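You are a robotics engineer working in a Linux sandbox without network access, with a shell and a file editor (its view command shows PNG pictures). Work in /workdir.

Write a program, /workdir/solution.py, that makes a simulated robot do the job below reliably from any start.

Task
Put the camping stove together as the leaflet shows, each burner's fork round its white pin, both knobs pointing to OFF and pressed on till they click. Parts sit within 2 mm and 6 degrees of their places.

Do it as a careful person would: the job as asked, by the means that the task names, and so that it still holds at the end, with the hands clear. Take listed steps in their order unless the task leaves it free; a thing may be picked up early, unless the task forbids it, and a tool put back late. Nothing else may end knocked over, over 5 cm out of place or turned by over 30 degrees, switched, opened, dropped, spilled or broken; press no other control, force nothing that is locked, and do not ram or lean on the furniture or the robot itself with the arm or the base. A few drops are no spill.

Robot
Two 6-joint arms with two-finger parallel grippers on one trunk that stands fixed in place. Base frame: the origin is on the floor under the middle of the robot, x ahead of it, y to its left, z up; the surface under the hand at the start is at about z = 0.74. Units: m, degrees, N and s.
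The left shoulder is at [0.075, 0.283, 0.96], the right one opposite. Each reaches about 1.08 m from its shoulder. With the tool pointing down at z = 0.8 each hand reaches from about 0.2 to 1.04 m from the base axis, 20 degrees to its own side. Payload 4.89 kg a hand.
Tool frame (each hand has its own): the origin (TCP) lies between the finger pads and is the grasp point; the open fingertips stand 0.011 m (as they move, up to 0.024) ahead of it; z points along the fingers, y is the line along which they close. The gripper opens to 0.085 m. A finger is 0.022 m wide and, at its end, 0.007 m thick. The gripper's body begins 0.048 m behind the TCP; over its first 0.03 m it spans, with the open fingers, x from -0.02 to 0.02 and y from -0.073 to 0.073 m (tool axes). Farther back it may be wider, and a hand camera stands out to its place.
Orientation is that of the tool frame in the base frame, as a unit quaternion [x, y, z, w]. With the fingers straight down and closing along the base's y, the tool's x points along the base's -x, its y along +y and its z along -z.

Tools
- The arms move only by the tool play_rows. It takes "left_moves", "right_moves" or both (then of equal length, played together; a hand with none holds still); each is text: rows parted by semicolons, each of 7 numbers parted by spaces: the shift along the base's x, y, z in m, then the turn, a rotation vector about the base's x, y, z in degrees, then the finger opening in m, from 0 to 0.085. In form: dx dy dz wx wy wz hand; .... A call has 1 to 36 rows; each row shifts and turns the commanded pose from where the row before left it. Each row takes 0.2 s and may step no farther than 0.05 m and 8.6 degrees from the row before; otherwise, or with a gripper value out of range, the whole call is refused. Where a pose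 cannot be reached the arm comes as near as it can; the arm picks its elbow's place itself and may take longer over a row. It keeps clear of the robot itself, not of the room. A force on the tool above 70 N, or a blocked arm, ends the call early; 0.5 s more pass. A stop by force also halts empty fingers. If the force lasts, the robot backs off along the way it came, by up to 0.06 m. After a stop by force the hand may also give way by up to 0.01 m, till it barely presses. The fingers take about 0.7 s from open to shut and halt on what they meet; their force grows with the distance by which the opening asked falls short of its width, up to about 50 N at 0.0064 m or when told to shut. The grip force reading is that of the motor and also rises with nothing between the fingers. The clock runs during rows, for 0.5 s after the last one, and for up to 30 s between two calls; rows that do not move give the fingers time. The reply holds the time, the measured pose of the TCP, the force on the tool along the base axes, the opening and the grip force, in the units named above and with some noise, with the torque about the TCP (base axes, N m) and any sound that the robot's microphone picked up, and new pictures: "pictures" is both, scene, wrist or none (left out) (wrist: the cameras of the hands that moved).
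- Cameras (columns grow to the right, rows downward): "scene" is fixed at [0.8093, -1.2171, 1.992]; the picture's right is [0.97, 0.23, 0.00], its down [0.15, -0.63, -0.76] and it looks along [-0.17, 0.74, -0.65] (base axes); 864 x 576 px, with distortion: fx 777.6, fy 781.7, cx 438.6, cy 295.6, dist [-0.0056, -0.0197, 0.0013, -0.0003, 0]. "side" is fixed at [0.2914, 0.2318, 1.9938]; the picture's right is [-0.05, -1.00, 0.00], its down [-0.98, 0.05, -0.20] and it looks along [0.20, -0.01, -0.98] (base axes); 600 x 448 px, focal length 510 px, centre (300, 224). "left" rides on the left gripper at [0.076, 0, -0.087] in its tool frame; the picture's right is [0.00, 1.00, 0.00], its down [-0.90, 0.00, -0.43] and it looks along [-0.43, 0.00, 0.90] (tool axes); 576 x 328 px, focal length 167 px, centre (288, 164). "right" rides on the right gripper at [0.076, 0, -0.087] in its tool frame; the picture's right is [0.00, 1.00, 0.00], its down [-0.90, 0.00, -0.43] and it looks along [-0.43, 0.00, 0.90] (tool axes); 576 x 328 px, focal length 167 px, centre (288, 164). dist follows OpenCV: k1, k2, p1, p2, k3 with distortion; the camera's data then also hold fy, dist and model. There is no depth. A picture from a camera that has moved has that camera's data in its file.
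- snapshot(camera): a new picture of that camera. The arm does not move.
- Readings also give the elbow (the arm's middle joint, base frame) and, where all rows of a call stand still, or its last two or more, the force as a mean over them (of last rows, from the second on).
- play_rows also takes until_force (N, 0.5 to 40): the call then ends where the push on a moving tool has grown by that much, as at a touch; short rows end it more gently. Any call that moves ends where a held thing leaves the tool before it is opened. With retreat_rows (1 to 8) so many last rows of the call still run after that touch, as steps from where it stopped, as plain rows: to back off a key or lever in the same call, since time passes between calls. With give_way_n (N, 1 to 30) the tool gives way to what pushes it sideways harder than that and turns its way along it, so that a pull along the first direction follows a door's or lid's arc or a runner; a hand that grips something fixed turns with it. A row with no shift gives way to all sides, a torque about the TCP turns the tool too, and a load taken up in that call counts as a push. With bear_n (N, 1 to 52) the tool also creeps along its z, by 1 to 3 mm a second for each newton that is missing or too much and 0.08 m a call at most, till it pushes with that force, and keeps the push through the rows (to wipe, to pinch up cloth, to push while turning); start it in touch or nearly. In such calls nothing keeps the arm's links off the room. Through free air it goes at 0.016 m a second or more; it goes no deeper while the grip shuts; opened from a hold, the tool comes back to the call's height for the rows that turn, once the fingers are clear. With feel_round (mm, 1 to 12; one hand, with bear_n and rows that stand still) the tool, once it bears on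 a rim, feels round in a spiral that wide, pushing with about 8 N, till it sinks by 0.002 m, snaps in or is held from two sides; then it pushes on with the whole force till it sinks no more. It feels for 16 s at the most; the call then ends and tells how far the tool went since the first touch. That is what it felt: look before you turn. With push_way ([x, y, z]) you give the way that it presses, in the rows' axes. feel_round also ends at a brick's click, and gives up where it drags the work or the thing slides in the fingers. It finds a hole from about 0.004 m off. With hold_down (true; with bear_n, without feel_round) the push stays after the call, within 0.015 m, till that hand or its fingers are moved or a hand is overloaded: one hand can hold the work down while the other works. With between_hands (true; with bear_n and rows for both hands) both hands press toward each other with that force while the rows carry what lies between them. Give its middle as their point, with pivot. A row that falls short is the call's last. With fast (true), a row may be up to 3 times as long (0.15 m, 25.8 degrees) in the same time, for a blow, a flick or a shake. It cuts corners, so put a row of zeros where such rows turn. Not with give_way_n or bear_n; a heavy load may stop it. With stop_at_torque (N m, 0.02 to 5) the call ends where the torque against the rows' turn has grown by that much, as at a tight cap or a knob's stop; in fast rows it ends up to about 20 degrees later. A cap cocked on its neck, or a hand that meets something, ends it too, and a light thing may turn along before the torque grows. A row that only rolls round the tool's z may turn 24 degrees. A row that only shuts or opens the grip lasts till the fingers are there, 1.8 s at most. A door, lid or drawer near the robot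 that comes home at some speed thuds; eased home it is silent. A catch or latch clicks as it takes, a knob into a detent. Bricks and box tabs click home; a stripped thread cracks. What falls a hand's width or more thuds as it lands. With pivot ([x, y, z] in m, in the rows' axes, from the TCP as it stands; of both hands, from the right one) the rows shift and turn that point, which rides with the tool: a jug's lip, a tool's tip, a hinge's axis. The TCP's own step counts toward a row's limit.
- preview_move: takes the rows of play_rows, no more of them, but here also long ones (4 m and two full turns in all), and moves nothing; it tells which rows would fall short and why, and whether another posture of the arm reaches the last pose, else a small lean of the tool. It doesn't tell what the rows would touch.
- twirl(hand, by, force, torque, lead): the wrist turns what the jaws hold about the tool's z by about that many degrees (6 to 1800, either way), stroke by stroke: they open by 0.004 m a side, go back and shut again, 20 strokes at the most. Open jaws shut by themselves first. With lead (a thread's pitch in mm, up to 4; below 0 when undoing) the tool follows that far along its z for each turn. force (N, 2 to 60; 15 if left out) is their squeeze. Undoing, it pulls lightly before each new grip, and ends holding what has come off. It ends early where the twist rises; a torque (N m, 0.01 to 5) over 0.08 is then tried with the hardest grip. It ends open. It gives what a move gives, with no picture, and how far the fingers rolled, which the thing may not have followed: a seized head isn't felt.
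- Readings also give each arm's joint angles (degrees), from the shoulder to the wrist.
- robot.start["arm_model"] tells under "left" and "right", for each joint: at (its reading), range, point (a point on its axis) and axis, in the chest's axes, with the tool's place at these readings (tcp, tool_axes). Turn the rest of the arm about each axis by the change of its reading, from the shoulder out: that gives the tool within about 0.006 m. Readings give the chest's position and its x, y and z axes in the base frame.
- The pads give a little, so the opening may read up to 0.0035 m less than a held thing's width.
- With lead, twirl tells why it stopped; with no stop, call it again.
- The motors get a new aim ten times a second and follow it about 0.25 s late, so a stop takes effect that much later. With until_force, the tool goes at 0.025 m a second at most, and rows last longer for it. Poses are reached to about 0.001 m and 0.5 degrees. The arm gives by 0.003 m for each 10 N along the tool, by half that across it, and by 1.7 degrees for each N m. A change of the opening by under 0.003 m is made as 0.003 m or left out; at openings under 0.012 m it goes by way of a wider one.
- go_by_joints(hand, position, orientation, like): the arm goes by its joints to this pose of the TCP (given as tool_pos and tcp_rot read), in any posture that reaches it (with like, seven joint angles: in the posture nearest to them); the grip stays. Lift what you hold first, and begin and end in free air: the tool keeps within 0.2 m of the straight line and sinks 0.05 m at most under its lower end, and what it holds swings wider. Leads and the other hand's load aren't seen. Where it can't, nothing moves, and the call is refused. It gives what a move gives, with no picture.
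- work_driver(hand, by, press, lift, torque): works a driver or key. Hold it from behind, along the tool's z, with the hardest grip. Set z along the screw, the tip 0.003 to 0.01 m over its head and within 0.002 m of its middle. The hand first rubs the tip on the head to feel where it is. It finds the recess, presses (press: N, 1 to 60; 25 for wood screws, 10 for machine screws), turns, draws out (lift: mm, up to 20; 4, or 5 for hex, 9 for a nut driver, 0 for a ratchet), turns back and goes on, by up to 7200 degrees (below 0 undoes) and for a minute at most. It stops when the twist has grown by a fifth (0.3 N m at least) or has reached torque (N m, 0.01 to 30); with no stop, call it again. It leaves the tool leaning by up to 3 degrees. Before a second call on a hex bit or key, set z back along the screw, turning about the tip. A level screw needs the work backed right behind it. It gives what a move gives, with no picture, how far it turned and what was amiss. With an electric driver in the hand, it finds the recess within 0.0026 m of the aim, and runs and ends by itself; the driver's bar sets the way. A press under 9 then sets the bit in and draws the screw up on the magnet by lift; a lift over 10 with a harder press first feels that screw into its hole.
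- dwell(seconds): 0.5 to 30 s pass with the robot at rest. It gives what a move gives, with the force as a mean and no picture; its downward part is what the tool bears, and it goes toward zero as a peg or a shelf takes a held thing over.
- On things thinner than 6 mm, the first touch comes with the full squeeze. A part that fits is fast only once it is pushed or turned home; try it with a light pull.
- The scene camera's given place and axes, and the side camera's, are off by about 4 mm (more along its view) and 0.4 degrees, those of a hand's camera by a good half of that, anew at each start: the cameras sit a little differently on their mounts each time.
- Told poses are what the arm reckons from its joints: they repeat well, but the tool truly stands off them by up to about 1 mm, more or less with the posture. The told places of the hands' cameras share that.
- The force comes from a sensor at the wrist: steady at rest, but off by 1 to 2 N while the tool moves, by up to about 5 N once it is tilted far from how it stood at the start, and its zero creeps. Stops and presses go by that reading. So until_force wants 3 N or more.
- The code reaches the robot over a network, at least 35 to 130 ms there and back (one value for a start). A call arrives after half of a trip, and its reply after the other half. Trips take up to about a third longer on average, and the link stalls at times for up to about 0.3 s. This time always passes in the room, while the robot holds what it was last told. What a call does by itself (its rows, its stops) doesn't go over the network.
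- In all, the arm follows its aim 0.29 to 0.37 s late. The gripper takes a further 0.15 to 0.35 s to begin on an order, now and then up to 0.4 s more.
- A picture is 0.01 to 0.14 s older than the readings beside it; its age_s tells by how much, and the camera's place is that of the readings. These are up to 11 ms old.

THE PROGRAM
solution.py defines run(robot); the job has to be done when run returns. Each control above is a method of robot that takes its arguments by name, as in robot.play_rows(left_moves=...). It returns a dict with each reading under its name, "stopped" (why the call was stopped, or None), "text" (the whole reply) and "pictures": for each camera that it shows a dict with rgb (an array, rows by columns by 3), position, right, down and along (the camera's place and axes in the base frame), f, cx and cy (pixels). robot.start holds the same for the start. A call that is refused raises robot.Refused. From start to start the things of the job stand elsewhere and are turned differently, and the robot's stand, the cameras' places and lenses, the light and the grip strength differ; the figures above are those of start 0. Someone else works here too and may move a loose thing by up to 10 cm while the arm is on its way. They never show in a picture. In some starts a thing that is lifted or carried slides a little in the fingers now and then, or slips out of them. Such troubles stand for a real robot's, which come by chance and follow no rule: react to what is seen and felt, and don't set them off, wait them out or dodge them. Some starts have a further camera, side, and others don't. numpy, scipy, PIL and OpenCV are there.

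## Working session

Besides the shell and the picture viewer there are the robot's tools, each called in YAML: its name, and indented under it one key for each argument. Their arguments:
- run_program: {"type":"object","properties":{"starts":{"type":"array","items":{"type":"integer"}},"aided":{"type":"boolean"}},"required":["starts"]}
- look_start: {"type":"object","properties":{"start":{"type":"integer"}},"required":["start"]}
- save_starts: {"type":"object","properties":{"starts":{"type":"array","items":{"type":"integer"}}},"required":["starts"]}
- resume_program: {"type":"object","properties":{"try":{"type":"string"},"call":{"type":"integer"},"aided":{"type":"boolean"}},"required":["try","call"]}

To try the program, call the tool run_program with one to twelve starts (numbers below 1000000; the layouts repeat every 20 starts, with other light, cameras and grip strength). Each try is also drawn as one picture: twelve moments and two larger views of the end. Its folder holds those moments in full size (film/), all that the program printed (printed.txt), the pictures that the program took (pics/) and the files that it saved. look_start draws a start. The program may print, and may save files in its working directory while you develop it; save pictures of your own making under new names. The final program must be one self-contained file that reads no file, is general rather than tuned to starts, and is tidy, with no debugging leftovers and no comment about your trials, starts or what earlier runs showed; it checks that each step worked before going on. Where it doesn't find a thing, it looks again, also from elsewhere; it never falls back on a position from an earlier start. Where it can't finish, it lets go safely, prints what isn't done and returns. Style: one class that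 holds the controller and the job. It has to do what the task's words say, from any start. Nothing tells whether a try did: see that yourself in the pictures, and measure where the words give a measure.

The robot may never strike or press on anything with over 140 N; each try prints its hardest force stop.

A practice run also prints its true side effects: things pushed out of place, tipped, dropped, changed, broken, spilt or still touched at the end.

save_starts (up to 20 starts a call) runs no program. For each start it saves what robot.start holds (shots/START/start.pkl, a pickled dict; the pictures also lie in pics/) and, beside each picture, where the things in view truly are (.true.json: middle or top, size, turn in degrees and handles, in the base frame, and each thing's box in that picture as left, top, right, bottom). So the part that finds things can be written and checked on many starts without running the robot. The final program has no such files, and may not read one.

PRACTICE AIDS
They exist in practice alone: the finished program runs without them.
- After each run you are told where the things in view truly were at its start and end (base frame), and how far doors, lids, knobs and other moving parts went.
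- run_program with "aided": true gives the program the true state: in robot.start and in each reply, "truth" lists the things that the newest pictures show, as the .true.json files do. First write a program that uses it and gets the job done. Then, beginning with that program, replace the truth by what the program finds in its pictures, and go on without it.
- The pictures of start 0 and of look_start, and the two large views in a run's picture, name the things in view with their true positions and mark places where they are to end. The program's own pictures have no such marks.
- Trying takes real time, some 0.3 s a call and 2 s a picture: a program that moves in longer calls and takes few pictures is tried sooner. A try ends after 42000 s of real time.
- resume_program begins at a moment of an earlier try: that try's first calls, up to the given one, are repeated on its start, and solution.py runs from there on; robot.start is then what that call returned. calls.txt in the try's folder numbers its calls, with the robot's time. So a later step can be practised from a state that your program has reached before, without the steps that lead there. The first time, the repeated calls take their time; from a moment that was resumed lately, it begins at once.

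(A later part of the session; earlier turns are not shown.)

```bash
cd /workdir; cat src/d_job.py
```

```text
# ---------------------------------------------------------------- the job

WIDE = 0.085
TOO_COSTLY = 28
# How far over its seat a part is lined up, in mm.
HOVER = {"drip ring": 40, "burner base": 18, "flame ring": 13, "burner top": 12,
         "pan support": 12, "gas knob": 20}
# Spots in the stove's frame: where the cameras look, and where a part may be set aside.
LOOKOUTS = [(x, side * y, -PLATE_HEIGHT) for side in (1, -1)
            for x, y in ((-0.21, 0.1), (-0.17, 0.38), (0.06, 0.42))]
PLATE_LOOKOUTS = [(-0.03, 0.1, 0), (-0.03, -0.1, 0)]
SPARE_SPOTS = [(x, y, -PLATE_HEIGHT) for x in (-0.205, -0.13, -0.05, 0.03)
               for y in np.arange(-0.42, 0.43, 0.06)]


class StoveAssembly:
    """Moves the two arms, keeps track of what lies where, and fits the parts in order."""

    def __init__(self, robot):
        self.robot = robot
        self.reading = robot.start
        self.base = {hand: np.array(robot.start["arm_model"][hand]["point"][0])
                     + robot.start["chest position"] for hand in HANDS}
        self.opening = dict.fromkeys(HANDS, WIDE)
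        self.fix = dict.fromkeys(HANDS, np.eye(4))
        self.offset = dict.fromkeys(HANDS, np.zeros(3))
        self.stove = None
        self.table = TABLE_Z
        self.loose = []
        self.seated = {}
        self.doubts = collections.Counter()
        self.setbacks = 0
        self.random = np.random.default_rng(0)
        self.heard = ""

    # ------------------------------------------------------------ moving

    def tool(self, hand):
        pose = shift(*self.reading[hand + "_tool_pos"] + self.offset[hand])
        pose[:3, :3] = Rotation.from_quat(self.reading[hand + "_tcp_rot"]).as_matrix()
        return pose

    def gap(self, hand):
        return max(self.reading[hand + "_opening"], 0)

    def move(self, hand, *goals, opening=None, stride=0.04, wait=0, pictures="none", **guards):
        """Plays the way through the goals; tells whether it ran to its end."""
        if opening is not None:
            self.opening[hand] = opening
        poses = path(self.base[hand], [self.tool(hand), *goals], stride)
        rows = rows_of(poses + poses[-1:] * wait, self.opening[hand])
        for first in range(0, len(rows), 36):
            try:
                self.reading = self.robot.play_rows(
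                    **{hand + "_moves": ";".join(rows[first:first + 36])}, **guards,
                    pictures=pictures if first + 36 >= len(rows) else "none")
            except self.robot.Refused:
                self.reading = {**self.reading, "pictures": None}
                return False
            self.heard += str(self.reading.get("heard") or "")
            if self.reading["stopped"]:
                return False
        return True

    def align(self, hand, goal):
        """Moves to the goal, and again while the joints' friction leaves the tool off it."""
        for _ in range(3):
            if not self.move(hand, goal, until_force=10) or apart(self.tool(hand), goal) < 0.5 * MM:
                break

    def lower(self, hand, z, forces=(5, 10), slack=2 * MM):
        """Goes straight down till it meets something; tells whether that was at the height z."""
        for force in forces:
            self.move(hand, raised(self.tool(hand), z - 4 * MM), stride=0.004, until_force=force)
            if self.tool(hand)[2, 3] < z + slack:
                return True
        return False

    def look(self, hand, *goals, **options):
        """Moves through the goals and takes a picture with that hand's camera."""
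        self.move(hand, *goals, wait=1, pictures="wrist", **options)
        picture = (self.reading.get("pictures") or {}).get(hand)
        if picture is None or self.reading["stopped"]:
            picture = self.robot.snapshot(camera=hand)["pictures"][hand]
        return self.view(hand, picture)

    def view(self, hand, picture):
        return make_view(picture, self.tool(hand), self.gap(hand), self.fix[hand],
                         self.offset[hand])

    def headroom(self, hand, tools, points):
        """How far, at the least, the arm stays above all known things in these poses."""
        points = arm_points(self.base[hand], tools, points)
        heights = relief(self.stove, self.bodies())[-1][map_cells(points)]
        return (points[..., 2] - np.maximum(heights, self.table)).min()

    def route(self, hand, goal, start=None, load=None):
        """Waypoints to the goal: over all known things, and in front of the leaflet."""
        start = self.tool(hand) if start is None else start
        corners = [start, goal]
        for pose in (start, goal) if apart(start, goal) > 0.06 else ():
            behind = (inverse(self.stove) @ pose)[0, 3] - 0.03
            if behind > 0.03:
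                corners.insert(-1, shift(*-behind * self.stove[:3, 0]) @ pose)
        level = np.array(path(self.base[hand], [raised(pose, 0) for pose in corners], 0.01))
        if load is None:
            z = max(0.034 - self.headroom(hand, level, hand_points(WIDE)),
                    np.clip(goal[2, 3], self.table + 0.11, self.table + 0.2))
        else:
            sag = 0.13 * np.linalg.norm(load[:, :2], axis=1).max()
            z = 0.014 + sag - self.headroom(hand, level, np.vstack([hand_points(0.06), load]))
        return [raised(pose, max(z, pose[2, 3])) for pose in corners] + [goal]

    def reachable(self, hand, goals):
        poses = path(self.base[hand], [self.tool(hand), *goals], 0.25, 50, pause=0)
        rows = ";".join(rows_of(poses, self.opening[hand]))
        try:
            return "fall short" not in self.robot.preview_move(**{hand + "_moves": rows})["text"]
        except self.robot.Refused:
            return False

    def park(self, hand):
        x, y, _ = self.base[hand]
        goal = shift(x + 0.33, y + 0.22 * np.sign(y), self.table + 0.36) @ POINT_DOWN
        if np.linalg.norm(self.tool(hand)[:3, 3] - goal[:3, 3]) > 0.03:
            self.move(hand, *self.route(hand, goal))

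    def make_room(self, hand):
        self.park(HANDS[1 - HANDS.index(hand)])

    def look_at(self, spot, hands=HANDS, distance=0.2, turned=0):
        """A picture of a spot, by the hand and from the side that suit best."""
        tools = np.array([shift(*spot) @ turn("z", yaw + turned) @ turn("y", lean) @ POINT_DOWN
                          @ shift(-0.045, 0, -distance)
                          for yaw in (0, -30, 30) for lean in (10, 0, 20, -10, -25)])
        crowded = crowding(relief(self.stove, self.bodies()), self.stove,
                           carry(tools, hand_points(WIDE)))
        costs = np.array([crowded + strain(self.base[hand], tools) for hand in hands])
        best, pick = np.unravel_index((costs + 0.02 * np.arange(len(tools))).argmin(), costs.shape)
        hand = hands[best]
        self.make_room(hand)
        goal = within_reach(self.base[hand], tools[pick])
        goal[2, 3] += max(0.025 - self.headroom(hand, goal, hand_points(WIDE)), 0)
        return self.look(hand, *self.route(hand, goal), opening=WIDE)

    def look_round(self, spot):
        """Yields pictures of a spot from above and from three sides."""
        for step in ((0, 0), (0, 0.1), (0, -0.1), (-0.09, 0)):
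            yield self.look_at(spot + self.stove[:3, :2] @ step, distance=0.09)

    # ------------------------------------------------------------ finding the stove

    def spot_stove(self, view):
        """The best fit of the stove anywhere in the picture."""
        plate = self.table + PLATE_HEIGHT
        plane = from_above(view, plate + 3 * MM, view.camera[:3, 3] + (0.15, 0, 0), 0.55, 3 * MM)
        guesses = sweep(plane, STOVE, plate, range(-180, 180, 3), count=2)
        guesses += [pose @ shift(-0.042) @ turn("z", 180) for pose in guesses]
        return max((self.close_in(view, pose) for pose in guesses), key=lambda seen: seen.match)

    def close_in(self, view, pose):
        """The fit of the stove from a pose that may be a centimetre off."""
        steps = np.arange(-10, 11, 2.5) * MM
        pose = search(view, STOVE, pose, {0: steps, 1: steps, 2: steps[1::3],
                                          5: np.arange(-1.5, 2, 1.5) * DEG})[0]
        return fit([view], STOVE, pose, spread(5, 5, 5, 1, 1, 2))

    def find_stove(self):
        pictures = self.robot.start["pictures"]
        views = itertools.chain(
            (self.view(hand, pictures[hand]) for hand in HANDS if hand in pictures),
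            (self.look(hand, raised(self.tool(hand), z), shift(x, y, z) @ POINT_DOWN, opening=WIDE)
             for x in (0.5, 0.7, 0.4) for z in (self.table + 0.32,)
             for hand, y in (("left", 0.2), ("right", -0.25), ("left", 0.5), ("right", 0.0))))
        for view in views:
            seen = self.spot_stove(view)
            if seen.match > 0.28 and seen.share > 0.4:
                self.stove = upright(seen.pose)
                return
        raise RuntimeError("the stove was not found")

    def calibrate(self, hand):
        """Learns where the hand's camera truly sits, from views of the bare stove."""
        self.make_room(hand)
        known = self.stove
        spot = self.stove @ shift(-0.04, 0.03 * np.sign(self.base[hand][1]), 0.1)
        sightings = []
        for yaw, lean in ((0, 0), (0, 25), (75, 10), (0, -25), (-75, 10), (30, -15), (-30, 20)):
            pose = shift(*spot[:3, 3]) @ turn("z", yaw) @ turn("y", lean) @ POINT_DOWN
            view = self.look(hand, *self.route(hand, within_reach(self.base[hand], pose)),
                             opening=WIDE)
            seen = self.close_in(view, self.stove) if sightings else self.spot_stove(view)
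            if seen.match > 0.35:
                sightings.append((view, seen))
                self.fix[hand], stove = hand_eye(sightings, upright(seen.pose))
                self.stove = upright(stove)
            if len(sightings) == 5:
                break
        if len(sightings) < 3:
            raise RuntimeError(f"the {hand} camera does not make out the stove")
        if hand != HANDS[0]:
            self.offset[hand] = known[:3, 3] - self.stove[:3, 3]
            self.stove = known
        self.table = self.stove[2, 3] - PLATE_HEIGHT

    def follow_stove(self, view, covers=()):
        """Measures the stove anew; it may have been shifted."""
        covers = [*self.on_stove(), *covers]
        seen = fit([view], STOVE, self.stove, spread(3, 3, 0.7, 0.05, 0.05, 1), covers=covers)
        if seen.match < 0.25:
            seen = max(seen, self.spot_stove(view), key=lambda seen: seen.match)
        if seen.match > 0.25:
            self.stove = upright(seen.pose)

    # ------------------------------------------------------------ finding the parts

    def fitted(self, without=None):
        """Shape and pose, in the stove's frame, of all that stands on the stove."""
        return ([(MOUNTS[size], shift(0, y * MM, 0)) for size, y in BURNER_Y.items()]
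                + [body for name, body in self.seated.items() if name != without])

    def on_stove(self):
        return [(shape, self.stove @ pose) for shape, pose in self.fitted()]

    def bodies(self, without=None):
        """Shape and pose of all that stands on the stove or lies on the table."""
        return self.on_stove() + [(seen.shape, seen.pose) for seen in self.loose
                                  if seen is not without]

    def forget(self, seen):
        self.loose = [other for other in self.loose if other is not seen]

    def stands(self, seen):
        return tilt_of(seen.pose) < 0.6 and abs(seen.pose[2, 3] - self.table) < 4 * MM

    def wanted(self, shape):
        return sum(other is shape and name not in self.seated for name, other, _ in STEPS)

    def scan(self, view, centre, span):
        """Renews what is known of the parts that stand on the table within span of a centre."""
        view = masked(view, [carry(self.stove, STOVE_BODY)])
        sightings = [measure_upright(view, shape, pose, self.table) for shape, pose in hints(
            view, filter(self.wanted, SHAPES), self.table, centre, span)]
        sightings = [seen for seen in sightings if free_table(self.stove, seen.pose)]
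        for seen in self.loose:
            in_view = (abs(seen.pose[:2, 3] - centre[:2]).max() < span - seen.shape.radius
                       and in_sight(view, carry(seen.pose, seen.shape.points), []).mean() > 0.8)
            sightings.append(
                measure_upright(view, seen.shape, seen.pose, self.table) if in_view else seen)
        self.loose = distinct(sightings)

    def survey(self, hand):
        """Looks over the table on one hand's side of the stove."""
        for lookout in LOOKOUTS:
            if lookout[1] * self.base[hand][1] > 0:
                spot = carry(self.stove, lookout)
                self.scan(self.look_at(spot, (hand,)), spot, 0.26)

    def make_out(self, views, shape, spot):
        """The likeliest way in which a part lies near a spot, on the stove or on the table."""
        spot = np.r_[spot[:2], ground(self.stove, spot)]
        if spot[2] < self.stove[2, 3]:
            views = [masked(view, [carry(self.stove, STOVE_BODY)]) for view in views]
        bodies = self.bodies()
        heights = relief(self.stove, bodies)[1]
        sightings = rummage(views, shape, spot, bodies)
        for seen in sightings:
            seen.score *= credence(seen, self.stove, bodies, heights)
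        return max(sightings, key=lambda seen: seen.score)

    def leads(self, shape, near, turned):
        """Yields what may be a missing part: first near a spot, then farther and farther off."""
        lookouts = sorted(carry(self.stove, LOOKOUTS + PLATE_LOOKOUTS),
                          key=lambda spot: np.linalg.norm(spot[:2] - near[:2]))
        known = [(seen.shape, seen.pose) for seen in self.loose] + [
            body for body in self.on_stove() if body[0] is shape]
        levels = self.table, self.stove[2, 3]
        for spot in (np.r_[near[:2], ground(self.stove, near)], *lookouts):
            view = self.look_at(spot, distance=self.table + 0.21 - spot[2], turned=turned)
            for level in sorted(levels, key=lambda level: abs(level - spot[2])):
                for _, pose in hints(view, [shape], level, spot, 0.22):
                    if abs(ground(self.stove, pose[:3, 3]) - level) < 0.01 and all(
                            apart(pose, other) > 0.012 for _, other in known):
                        yield self.make_out([view], shape, pose[:3, 3])

    def examine(self, lead):
        """What pictures from several sides make of a lead."""
        middle = carry(lead.pose, (0, 0, lead.shape.height / 2))
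        self.loose.append(lead)
        views = list(self.look_round(middle))
        self.forget(lead)
        seen = self.make_out(views, lead.shape, middle)
        if tilt_of(seen.pose) < 20 and seen.pose[2, 3] < self.table + 5 * MM:
            level = measure_upright(views[0], seen.shape, seen.pose, self.table)
            if level.score > 0.8 * seen.score:
                return level
        return seen

    def hunt(self, shape, near):
        """Finds a part that is not where it was known to be, however it lies."""
        for least, turned in ((0.42, 0), (0.22, 45)):
            for lead in self.leads(shape, near, turned):
                if lead.score > least:
                    seen = self.examine(lead)
                    if convincing(seen):
                        return seen
        raise RuntimeError(f"a {shape.kind} cannot be found")

    # ------------------------------------------------------------ handling

    def plan(self, seen, seats, ways):
        """Hand, grasp and tool poses that take a part most safely to one of the seats."""
        maps = relief(self.stove, self.bodies(without=seen))

        def costs(hand, grasp, poses):
            base, tools = self.base[hand], poses @ grasp.tool
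            cost = strain(base, tools) + self.random.uniform(0, self.setbacks, len(tools))
            fair = cost < TOO_COSTLY
            if fair.any():
                cost[fair] += crowding(maps, self.stove,
                                       arm_points(base, tools[fair], hand_points(grasp.opening)))
            return cost

        lying, plans = alike(seen.shape, seen.pose), []
        for grasp, hand in itertools.product(ways, HANDS):
            take = costs(hand, grasp, lying)
            plans += [SimpleNamespace(cost=grasp.cost + take[i], hand=hand, grasp=grasp,
                                      take=lying[i] @ grasp.tool)
                      for i in take.argsort()[:3] if take[i] < TOO_COSTLY]
        plans = sorted(plans, key=lambda plan: plan.cost)[:200]
        for plan in plans:
            put = costs(plan.hand, plan.grasp, self.stove @ seats @ plan.grasp.rest)
            plan.seat = seats[put.argmin()] @ plan.grasp.rest
            plan.cost += put.min() if put.min() < TOO_COSTLY else np.inf
        for plan in sorted(plans, key=lambda plan: plan.cost)[:25]:
            if plan.cost == np.inf:
                break
            self.make_room(plan.hand)
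            put = self.stove @ plan.seat @ plan.grasp.tool
            if self.reachable(plan.hand, self.route(plan.hand, plan.take)
                              + self.route(plan.hand, put, start=plan.take)):
                return plan
        return None

    def holds(self, plan):
        return abs(self.gap(plan.hand) - plan.grasp.width) < min(3.5 * MM, 0.6 * plan.grasp.width)

    def approach(self, shape, seat):
        """Brings a hand over a part for the seat, planning anew until it lies as planned."""
        for _ in range(5):
            surest = sorted((seen for seen in self.loose if seen.shape is shape),
                            key=lambda seen: -seen.score)[:self.wanted(shape)]
            if not surest:
                break
            seen = min(surest, key=lambda seen: apart(seen.pose, self.stove @ seat))
            plan = self.plan(seen, alike(shape, seat), grasps(shape))
            spot = seen.pose[:3, 3]
            view = self.look_at(spot, (plan.hand,) if plan else HANDS, 0.1 + shape.height)
            self.scan(view, spot, 0.2)
            for now in self.loose:
                if now.shape is shape and agree(shape, now.pose, seen.pose, 8 * MM, 12):
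                    if plan:
                        plan.take = planar(shape, seen.pose, now.pose) @ plan.take
                    return now, plan
        return None, None

    def grip(self, seen, plan):
        """Shuts the fingers on the part; returns its pose in the tool frame, or None."""
        hand, grasp, shape = plan.hand, plan.grasp, seen.shape
        way = way_out(plan.take)
        hover = shift(*(0.035 if self.stands(seen) else 0.06) * way) @ plan.take
        view = self.look(hand, *self.route(hand, hover), opening=grasp.opening)
        if self.stands(seen):
            now = measure_upright(view, shape, seen.pose, self.table)
            if now.score < 0.3 or not agree(shape, now.pose, seen.pose, 8 * MM, 12):
                return None
            plan.take = planar(shape, seen.pose, now.pose) @ plan.take
        self.align(hand, shift(*0.028 * way) @ plan.take)
        self.move(hand, plan.take, stride=0.006, until_force=8)
        if np.linalg.norm(self.tool(hand)[:3, 3] - plan.take[:3, 3]) < 2.5 * MM:
            self.move(hand, opening=0, wait=2)
            if self.holds(plan):
                self.forget(seen)
                held = inverse(self.tool(hand)) @ plan.take @ inverse(grasp.tool)
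                held[1, 3] = inverse(grasp.tool)[1, 3]
                return held
        self.let_go(plan)
        return None

    def lift(self, plan, height):
        """Lifts the held part a little; tells whether it came along freely."""
        free = self.move(plan.hand, shift(0, 0, height) @ self.tool(plan.hand), until_force=15)
        return free and self.holds(plan)

    def let_go(self, plan):
        """Opens the fingers, draws them out and takes a picture."""
        self.move(plan.hand, opening=plan.grasp.opening, wait=2)
        tool = self.tool(plan.hand)
        return self.look(plan.hand, shift(*0.04 * way_out(tool)) @ tool)

    def put_down(self, shape, plan, held, goal):
        """Carries the held part to a tool pose at the table and lowers it there."""
        way = self.route(plan.hand, goal, load=carry(held, shape.hull))
        self.move(plan.hand, *way[:-1])
        if self.holds(plan):
            self.lower(plan.hand, goal[2, 3], slack=6 * MM)

    def place(self, shape, plan, held):
        """Carries the part to its seat and sets it in; tells whether it went all the way down."""
        hand, hover = plan.hand, HOVER[shape.kind] * MM
        goal = self.stove @ plan.seat @ inverse(held)
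        aims = [(0, 0), (0, 0), (1.5, 0), (-1.5, 0), (0, 1.5), (0, -1.5)]
        for _ in range(12):
            above = shift(0, 0, hover + 8 * MM) @ goal
            if apart(self.tool(hand), goal) > 8 * MM:
                view = self.look(hand, *self.route(hand, above, load=carry(held, shape.hull))[:-1])
            else:
                view = self.look(hand, above, until_force=8)
            if not (aims and self.holds(plan)):
                break
            now = in_hand(view, shape, held)
            held = now.pose if now.slid else held
            self.follow_stove(view, [(shape, view.tool @ now.pose)])
            goal = self.stove @ plan.seat @ inverse(now.pose)
            if apart(view.tool, goal) < 2.5 * MM and view.tool[2, 3] < goal[2, 3] + hover + 0.015:
                self.align(hand, shift(*np.multiply(aims.pop(0), MM), hover - 3 * MM) @ goal)
                if self.set_in(shape, hand, goal[2, 3]) and self.holds(plan):
                    return True
        return False

    def set_in(self, shape, hand, z):
        """Lowers the held part into its seat; a knob is pressed on till it clicks."""
        if shape is not KNOB:
            return self.lower(hand, z)
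        self.heard = ""
        if not self.lower(hand, z, (5, 12, 20), 5 * MM):
            return False
        for force in (30, 52, 52):
            if not self.clicked():
                self.move(hand, wait=8, bear_n=force, push_way=[0, 0, -1])
        push = max(self.reading[hand + "_contact_force"][2], 0)
        self.move(hand, shift(0, 0, 0.42 * MM * push) @ self.tool(hand), stride=0.005)
        return self.clicked()

    def clicked(self):
        return "snap" in self.heard or "click" in self.heard

    # ------------------------------------------------------------ putting right

    def set_aside(self, seen):
        """Stands a part on a free spot of the table; returns where it was last."""
        shape = seen.shape
        room = np.vstack([circle(share * (shape.radius / MM + 22), 5)[:, :3] * MM
                          for share in (0.2, 0.5, 0.75, 1)])
        spots = np.array([shift(*spot) for spot in SPARE_SPOTS])
        spots = spots[crowding(relief(self.stove, self.bodies(without=seen)), self.stove,
                               carry(self.stove @ spots, room)) < 2]
        spots = sorted(spots, key=lambda spot: apart(self.stove @ spot, seen.pose))[:18:2]
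        ways = waist_grasps(shape) + ([] if shape is KNOB else grasps(shape))
        plan = spots and self.plan(seen, np.array(
            [spot @ turn("z", yaw) for spot in spots for yaw in range(0, 360, 30)]), ways)
        if not plan:
            raise RuntimeError(f"a {shape.kind} lies where it cannot be taken")
        held = self.grip(seen, plan)
        self.forget(seen)
        if held is not None:
            if self.lift(plan, 0.07):
                self.put_down(shape, plan, held, self.stove @ plan.seat @ inverse(held))
            self.let_go(plan)
        return self.tool(plan.hand)[:3, 3]

    def recover(self, shape, near):
        """Finds a part that has gone astray and sees to it that it stands on the table."""
        for _ in range(7):
            seen = self.hunt(shape, near)
            self.loose.append(seen)
            if self.stands(seen):
                return
            near = self.set_aside(seen)
            self.setbacks += 1
        raise RuntimeError(f"a {shape.kind} has fallen and cannot be stood up")

    def sits(self, name, view=None):
        """Whether a fitted part is seen in its seat; while in doubt, more pictures are taken."""
        shape, seat = self.seated[name]
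        middle = carry(self.stove @ seat, (0, 0, shape.height / 2))
        views = []
        for view in itertools.chain([view] if view else [], self.look_round(middle)):
            self.follow_stove(view)
            views.append(anchored(view, self.stove))
            seen = measure(views, shape, seat, spread(1, 1, 1, 2, 2, 3), self.fitted(without=name))
            if (seen.score > 0.3 and agree(shape, seen.pose, seat, 1.8 * MM, 5)
                    and tilt_of(seen.pose) < 4 and abs(seen.pose[2, 3] - seat[2, 3]) < 2 * MM):
                return True
        return False

    def check(self, name, view=None):
        """Takes a part off again, twice at the most, if it does not sit; its support goes first."""
        if self.doubts[name] > 2 or self.sits(name, view):
            return
        self.doubts[name] += 1
        if self.doubts[name] <= 2:
            for other in (name.replace("burner top", "pan support"), name):
                if other in self.seated:
                    shape, seat = self.seated.pop(other)
                    self.recover(shape, (self.stove @ seat)[:3, 3])

    def review(self):
        """Checks the fitted parts that show; each of the first six steps' is hidden by the next."""
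        for index, (name, _, _) in enumerate(STEPS):
            if name in self.seated and not (index < 6 and STEPS[index + 2][0] in self.seated):
                self.check(name)

    # ------------------------------------------------------------ the steps

    def install(self, name, shape, seat):
        """One attempt at a step; if it fails, the part is left standing on the table."""
        seen, plan = self.approach(shape, seat)
        if plan is None:
            self.recover(shape, self.set_aside(seen) if seen else self.stove[:3, 3])
            return
        held = self.grip(seen, plan)
        if held is None:
            return
        placed = self.lift(plan, 0.015) and self.place(shape, plan, held)
        if not placed and self.holds(plan):
            self.put_down(shape, plan, held, plan.take)
        view = self.let_go(plan)
        if placed:
            self.seated[name] = shape, plan.seat
            self.check(name, view)
        else:
            self.recover(shape, view.tool[:3, 3])
            self.review()

    def assemble(self):
        """Works on the first step that is not done, until all are done and seen to hold."""
        attempts = collections.Counter()
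        while len(self.seated) < len(STEPS):
            name, shape, seat = next(step for step in STEPS if step[0] not in self.seated)
            self.setbacks = attempts[name]
            attempts[name] += 1
            if attempts[name] > 9:
                raise RuntimeError(f"the {name} could not be fitted")
            self.install(name, shape, seat)
            if len(self.seated) == len(STEPS):
                self.review()

    def run(self):
        try:
            self.find_stove()
            for hand in HANDS:
                self.calibrate(hand)
                self.survey(hand)
            self.assemble()
        except (RuntimeError, self.robot.Refused) as trouble:
            print("Stopped:", trouble)
        for hand in HANDS if self.stove is not None else ():
            self.park(hand)
        missing = [name for name, _, _ in STEPS if name not in self.seated or self.doubts[name] > 2]
        print("Not done: " + ", ".join(missing) if missing else "The stove is assembled.")


def run(robot):
    StoveAssembly(robot).run()
```

```bash
cd /workdir; cat src/a_shapes.py
```

```text
"""Assembles the camping stove: drip rings, burner bases, flame rings, tops, pan supports, knobs.

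Everything is measured with the two hand cameras, by fitting edge models of the stove and
of its parts to the pictures. Poses are 4 x 4 matrices in metres; shapes are drawn in mm.
"""
import collections
import functools
import itertools
from types import SimpleNamespace

import cv2
import numpy as np
from scipy.optimize import least_squares
from scipy.spatial.transform import Rotation

MM = 0.001
DEG = np.pi / 180
HANDS = ("left", "right")
TABLE_Z = 0.74
PLATE_HEIGHT = 70 * MM


# ---------------------------------------------------------------- poses

def shift(x=0.0, y=0.0, z=0.0):
    pose = np.eye(4)
    pose[:3, 3] = x, y, z
    return pose


def turn(axis, degrees):
    pose = np.eye(4)
    pose[:3, :3] = Rotation.from_euler(axis, degrees, degrees=True).as_matrix()
    return pose


def nudge(step):
    """The pose, or the stack of poses, for a shift and a rotation vector."""
    step = np.asarray(step, float)
    pose = np.zeros(step.shape[:-1] + (4, 4))
    pose[..., :3, :3] = Rotation.from_rotvec(step[..., 3:]).as_matrix()
    pose[..., :3, 3] = step[..., :3]
    pose[..., 3, 3] = 1
    return pose


def step_of(pose):
    return np.r_[pose[:3, 3], Rotation.from_matrix(pose[:3, :3]).as_rotvec()]


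def spread(x, y, z, about_x, about_y, about_z):
    """Standard deviations of a pose, given in mm and degrees."""
    return np.array([x * MM, y * MM, z * MM, about_x * DEG, about_y * DEG, about_z * DEG])


def inverse(pose):
    return np.linalg.inv(pose)


def carry(pose, points):
    return np.asarray(points) @ np.swapaxes(pose[..., :3, :3], -1, -2) + (
        pose[:3, 3] if pose.ndim == 2 else pose[..., None, :3, 3])


def yaw_of(pose):
    return np.arctan2(pose[..., 1, 0] - pose[..., 0, 1], pose[..., 0, 0] + pose[..., 1, 1]) / DEG


def tilt_of(pose):
    return np.arccos(np.clip(pose[..., 2, 2], -1, 1)) / DEG


def wrap(degrees, period=360):
    return (degrees + period / 2) % period - period / 2


def apart(a, b):
    return np.linalg.norm(a[:2, 3] - b[:2, 3])


def upright(pose):
    return shift(*pose[:3, 3]) @ turn("z", yaw_of(pose))


def raised(pose, z):
    return shift(0, 0, z - pose[2, 3]) @ pose


def turn_between(shape, old, new):
    """The least turn about the vertical that makes a part lie as it does in the new pose."""
    return wrap(yaw_of(new) - yaw_of(old), shape.period) if shape.period else 0.0


def agree(shape, one, other, distance, degrees):
    return apart(one, other) < distance and abs(turn_between(shape, one, other)) < degrees


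def planar(shape, old, new):
    """The shift and turn about the vertical that bring a part from one pose to another."""
    return shift(*new[:3, 3]) @ turn("z", turn_between(shape, old, new)) @ shift(*-old[:3, 3])


# ---------------------------------------------------------------- shapes
# An edge sample is a row: point (3), tangent (3), style.

EDGE, STROKE = 0, 1


def circle(radius, z, x=0.0, y=0.0, style=EDGE, stretch=1.0):
    count = int(np.clip(2.4 * radius, 14, 90))
    angle = (np.arange(count) + 0.5) * 2 * np.pi / count
    cos, sin, one = np.cos(angle), np.sin(angle), np.ones(count)
    return np.c_[x + stretch * radius * cos, y + radius * sin, z * one,
                 -stretch * sin, cos, 0 * one, style * one]


def line(start, end, style=EDGE, spacing=2.0):
    start, way = np.array(start, float), np.subtract(end, start)
    count = max(2, int(np.linalg.norm(way) / spacing))
    share = (np.arange(count)[:, None] + 0.5) / count
    return np.c_[start + share * way, np.tile(way / np.linalg.norm(way), (count, 1)),
                 np.full(count, style)]


def turned(edges, degrees):
    matrix = turn("z", degrees)[:3, :3].T
    return np.c_[edges[:, :3] @ matrix, edges[:, 3:6] @ matrix, edges[:, 6]]


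def make_shape(edges, profile=None, boxes=(), keys=(), colour="steel", **facts):
    """A solid of revolution plus boxes, with its round edges and the edges that show its turn."""
    section = np.zeros((240, 320), np.uint8)
    if profile is not None:
        cv2.fillPoly(section, [np.round(np.array(profile) * 4).astype(np.int32)], 1)
    rows = np.vstack(list(edges) + list(keys))
    corners = [corner for box in boxes for corner in itertools.product(*box)]
    rims = [circle(r, z)[::3, :3] for r, z in profile or ()]
    return SimpleNamespace(
        points=rows[:, :3] * MM, tangents=rows[:, 3:6], stroke=rows[:, 6] == STROKE,
        hull=np.vstack([rows[:, :3], *corners, *rims]) * MM,
        key=np.arange(len(rows)) >= sum(map(len, edges)), section=section.astype(bool),
        boxes=np.array(boxes, float).reshape(-1, 3, 2) * MM, colour=colour, **facts)


def make_part(kind, radius, height, colour, skin, period, *drawing, waist, most_tilt=180):
    """A loose part.

    skin: points that show its colour; period: the turn that repeats it, 0 for any;
    waist: radius and height of the rim round its middle; most_tilt: how far it is looked for.
    """
    return make_shape(*drawing, kind=kind, radius=radius * MM, height=height * MM, colour=colour,
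                      skin=skin[:, :3] * MM, period=period, waist=waist, most_tilt=most_tilt)


def drip_ring(r):
    return make_part(
        "drip ring", r, 15, "steel", circle(r - 12.5, 1), 0,
        [circle(r - 17.2, 0.6), circle(r - 6.6, 1.6), circle(r - 0.5, 15)],
        [(r - 16.6, 0), (r - 7.2, 0), (r - 0.6, 14.5), (r - 1.2, 14.5), (r - 7.6, 0.6),
         (r - 16.6, 0.6)], waist=(r - 4, 7.5), most_tilt=60)


def burner_base(r):
    fork = [line((r + 0.5, y, z), (r + 12, y, z), spacing=1.2)
            for y in (-7.5, -3.5, 3.5, 7.5) for z in (12, 17)]
    fork += [line((r + 12, y - 2, z), (r + 12, y + 2, z), spacing=1.2)
             for y in (-5.5, 5.5) for z in (12, 17)]
    disc = [circle(r, z) for z in (12, 17)]
    return make_part(
        "burner base", r, 23, "steel", np.vstack([circle(r - 3, 17), circle(r - 12, 23)]), 360,
        [rim[(rim[:, 0] < 0) | (abs(rim[:, 1]) > 8)] for rim in disc]
        + [circle(r - 9, 22.2), circle(6.7, 23), circle(9.3, 0.3)],
        [(0, 0), (9.5, 0), (9.5, 12), (r, 12), (r, 17), (r - 8.9, 17), (r - 8.9, 21.5),
         (r - 10.4, 23), (7, 23), (7, 15), (0, 15)],
        [[(r - 2, r + 12), (y - 2, y + 2), (12, 17)] for y in (-5.5, 5.5)], fork, waist=(r, 14.5))


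def flame_ring(r):
    return make_part(
        "flame ring", r, 13, "brass", circle(r - 3, 13), 0,
        [circle(r, 13), circle(r, 0), circle(r - 6.9, 12.2), circle(r - 6.9, 0.8)],
        [(r - 6, 0), (r, 0), (r, 13), (r - 6, 13), (r - 6.9, 12), (r - 6.9, 1)],
        waist=(r, 6.5), most_tilt=90)


def burner_top(r):
    return make_part(
        "burner top", r, 14, "black", np.vstack([circle(r - 4, 14), circle(r / 3, 14)]), 0,
        [circle(r - 0.4, 12.8), circle(r - 0.2, 6), circle(r - 7.7, 0)],
        [(0, 0), (r - 8, 0), (r - 8, 6.3), (r - 0.4, 6.3), (r - 0.4, 12.3), (r - 2.5, 13.6),
         (0, 13.6)], waist=(r, 9.5))


def pan_support():
    arm = [line((34, y, z), (72.5 if z > 50 else 66, y, z), spacing=3)
           for y in (-2.5, 2.5) for z in (43, 53)]
    arm += [line((x, y, 17), (x, y, 42), spacing=4) for x in (67, 73) for y in (-2.5, 2.5)]
    arm += [line((34, -2.5, z), (34, 2.5, z)) for z in (43, 53)]
    boxes = []
    for reach, z in (((34, 73), (43, 53)), ((67, 73), (0, 43))):
        for side in (reach, (-reach[1], -reach[0])):
            boxes += [[side, (-2.5, 2.5), z], [(-2.5, 2.5), side, z]]
    return make_part(
        "pan support", 73, 53, "black", circle(70, 15), 90,
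        [circle(r, z) for r in (67.4, 72.3) for z in (10, 15)],
        [(67.5, 10), (72.25, 10), (72.25, 15), (67.5, 15)], boxes,
        [turned(np.vstack(arm), angle) for angle in (0, 90, 180, 270)],
        waist=(72.25, 12.5), most_tilt=60)


def gas_knob():
    bar = [line((-10, y, 24), (10, y, 24), spacing=1.2) for y in (-4.8, 4.8)]
    bar += [line((x, -2.5, 24.8), (x, 2.5, 24.8), spacing=1.2) for x in (-12.65, 12.65)]
    bar += [line((3, y, 27.3), (10, y, 27.3), spacing=0.8) for y in (-1.25, 1.25)]
    return make_part(
        "gas knob", 16, 27, "red", circle(10.5, 14.3), 360,
        [circle(15.9, 0), circle(12.85, 14.3)],
        [(0, 0), (15.7, 0), (13.8, 4), (12.7, 14.2), (0, 14.2)],
        [[(-12.4, 12.4), (-4.5, 4.5), (14, 25)]], bar, waist=(14.5, 8))


def burner_mount(r):
    """Plinth, tube and white pin of one burner; its edges are part of the stove's."""
    return make_shape(
        [circle(17, 20), circle(10.15, 18.5), circle(r, 1.7)],
        [(0, 0), (r, 0), (r, 2), (r - 2, 4), (17, 4), (17, 20), (11.65, 20), (10.15, 18.5),
         (10.15, 4), (0, 4)],
        [[(2 - r, 7 - r), (-2.5, 2.5), (0, 33.5)]])


def lettering():
    """Strokes of OFF, MAX and MIN round a spindle."""
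    words = [
        ((24.2, -0.35), [[(-1.3, -3), (-1.3, 3.55), (3.2, 3.55)], [(-0.6, 0.05), (3.1, 0.05)],
                         [(5.2, -3), (5.2, 3.55), (9.6, 3.55)], [(5.9, 0.05), (9.6, 0.05)]]),
        ((-0.65, 29.6), [[(-8.9, -2.7), (-8.9, 1.5)], [(-3.9, -2.7), (-3.9, 1.5)],
                         [(-2, -2.7), (0.3, 3.1), (2.5, -2.7)],
                         [(4.2, 3.1), (8.6, -2.7)], [(8.5, 3.1), (4.2, -2.7)]]),
        ((-0.75, -30.45), [[(-8.95, -3.3), (-8.95, 1.5)], [(-2.85, -3.3), (-2.85, 1.5)],
                           [(-8.3, 3.5), (-5.9, -2.9), (-3.5, 3.5)], [(0.05, -3.3), (0.05, 3.7)],
                           [(2.85, -3.3), (2.85, 1.5)], [(7.8, -1.5), (7.8, 3.7)],
                           [(3.2, 3.4), (7.5, -3)]])]
    strokes = [circle(3.0, 0, 24.55, 6.75, STROKE, 1.1)]
    for (x, y), paths in words:
        for path in paths:
            ends = [(x + up, y - right, 0) for right, up in path]
            strokes += [line(a, b, STROKE, 1.5) for a, b in zip(ends, ends[1:])]
    return np.vstack(strokes)


# The stove's frame lies on its plate, midway between the burners: x to the back, y to the left.
BURNER_Y = {"large": 100, "small": -100}
SPINDLE_X, SPINDLE_Y = -102, 45
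STOVE_BODY = np.array(list(itertools.product((-130, 92), (-200, 200), (-70, 0)))) * MM
MOUNTS = {"large": burner_mount(40), "small": burner_mount(34)}


def stove_shape():
    corners = [(-125, -194.7, 0), (-125, 194.7, 0), (83, 194.7, 0), (83, -194.7, 0)]
    edges = [line(a, b, spacing=8) for a, b in zip(corners, corners[1:] + corners[:1])]
    for size, y in BURNER_Y.items():
        mount = MOUNTS[size]
        edges.append(np.c_[mount.points / MM + (0, y, 0), mount.tangents, mount.stroke])
        for dx, dy in itertools.product((-49.5, 49.5), repeat=2):
            edges += [circle(7.1, 7, dx, y + dy), circle(3.85, 5.5, dx, y + dy)]
        edges.append(lettering() + (SPINDLE_X, np.sign(y) * SPINDLE_Y, 0, 0, 0, 0, 0))
    return make_shape(edges, period=360)


STOVE = stove_shape()
SUPPORT, KNOB = pan_support(), gas_knob()
KNOB_SOLIDS = [np.vstack([circle(*lower), circle(*upper)])[:, :3] * MM
               for lower, upper in (((15.9, 0), (14, 4)), ((14, 4), (12.9, 14.3)))]
KNOB_SOLIDS.append(np.array(list(itertools.product((-12.4, 12.4), (-4.5, 4.5), (14, 26.5)))) * MM)
# The leaflet's steps: name, shape, and the seat in the stove's frame.
STEPS = [
    (f"{size} {shape.kind}", shape, shift(0, BURNER_Y[size] * MM, z * MM) @ turn("z", yaw))
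    for shapes, z, yaw in (((drip_ring(58), drip_ring(52)), 0, 0),
                           ((burner_base(28), burner_base(22)), 8, 180),
                           ((flame_ring(27), flame_ring(21)), 25, 0),
                           ((burner_top(29), burner_top(23)), 32, 0),
                           ((SUPPORT, SUPPORT), 0, 45))
    for size, shape in zip(BURNER_Y, shapes)
] + [(f"{side} gas knob", KNOB, shift(SPINDLE_X * MM, sign * SPINDLE_Y * MM, 1 * MM))
     for side, sign in (("left", 1), ("right", -1))]
SHAPES = [shape for _, shape, _ in STEPS[:8]] + [SUPPORT, KNOB]


def inside(shape, points):
    ring = np.minimum(np.hypot(points[..., 0], points[..., 1]) * 4 / MM + 0.5, 319).astype(int)
    level = np.clip(points[..., 2] * 4 / MM + 0.5, -1, 239)
    solid = shape.section[level.astype(int), ring] & (level >= 0)
    for box in shape.boxes:
        solid |= ((points > box[:, 0]) & (points < box[:, 1])).all(-1)
    return solid


# ---------------------------------------------------------------- the hand

POINT_DOWN = turn("y", 180)
WRIST_LENGTH = 0.242


def tip_length(opening):
    """How far the fingertips stand ahead of the TCP."""
    return np.sqrt(0.05715 ** 2 - (opening / 2 - 0.005) ** 2) - 0.0326


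def hand_solids(opening):
    """Convex pieces of fingers, body and camera: eight corners each, in the tool frame."""
    half, tip = opening / 2 / MM, tip_length(opening) / MM
    knuckle = 62 + 0.15 * half
    slabs = [((-20, 20, -42, 42, -70), (-18, 18, -25, 25, -50)),
             ((-56, 38, -38, 38, -190), (-56, 38, -38, 38, -78)),
             ((38, 98, -22, 22, -120), (66, 94, -22, 22, -80))]
    pieces = [[(x, y, z) for x0, x1, y0, y1, z in slab for x in (x0, x1) for y in (y0, y1)]
              for slab in slabs]
    finger = [((11, half, half + 7.5, tip), (11, half, half + 11, tip - 7)),
              ((11, half, half + 11, tip - 7), (12, half, half + 12, tip - 36)),
              ((14, half, half + 14, tip - 36), (19, half, half + 31, tip - 48)),
              ((19, half, half + 31, tip - 48), (19, 5, knuckle, -57 - 0.3 * half))]
    for side in (-1, 1):
        pieces += [[(x, side * y, z) for width, y0, y1, z in slab
                    for x in (-width, width) for y in (y0, y1)] for slab in finger]
    return np.array(pieces, float) * MM
```

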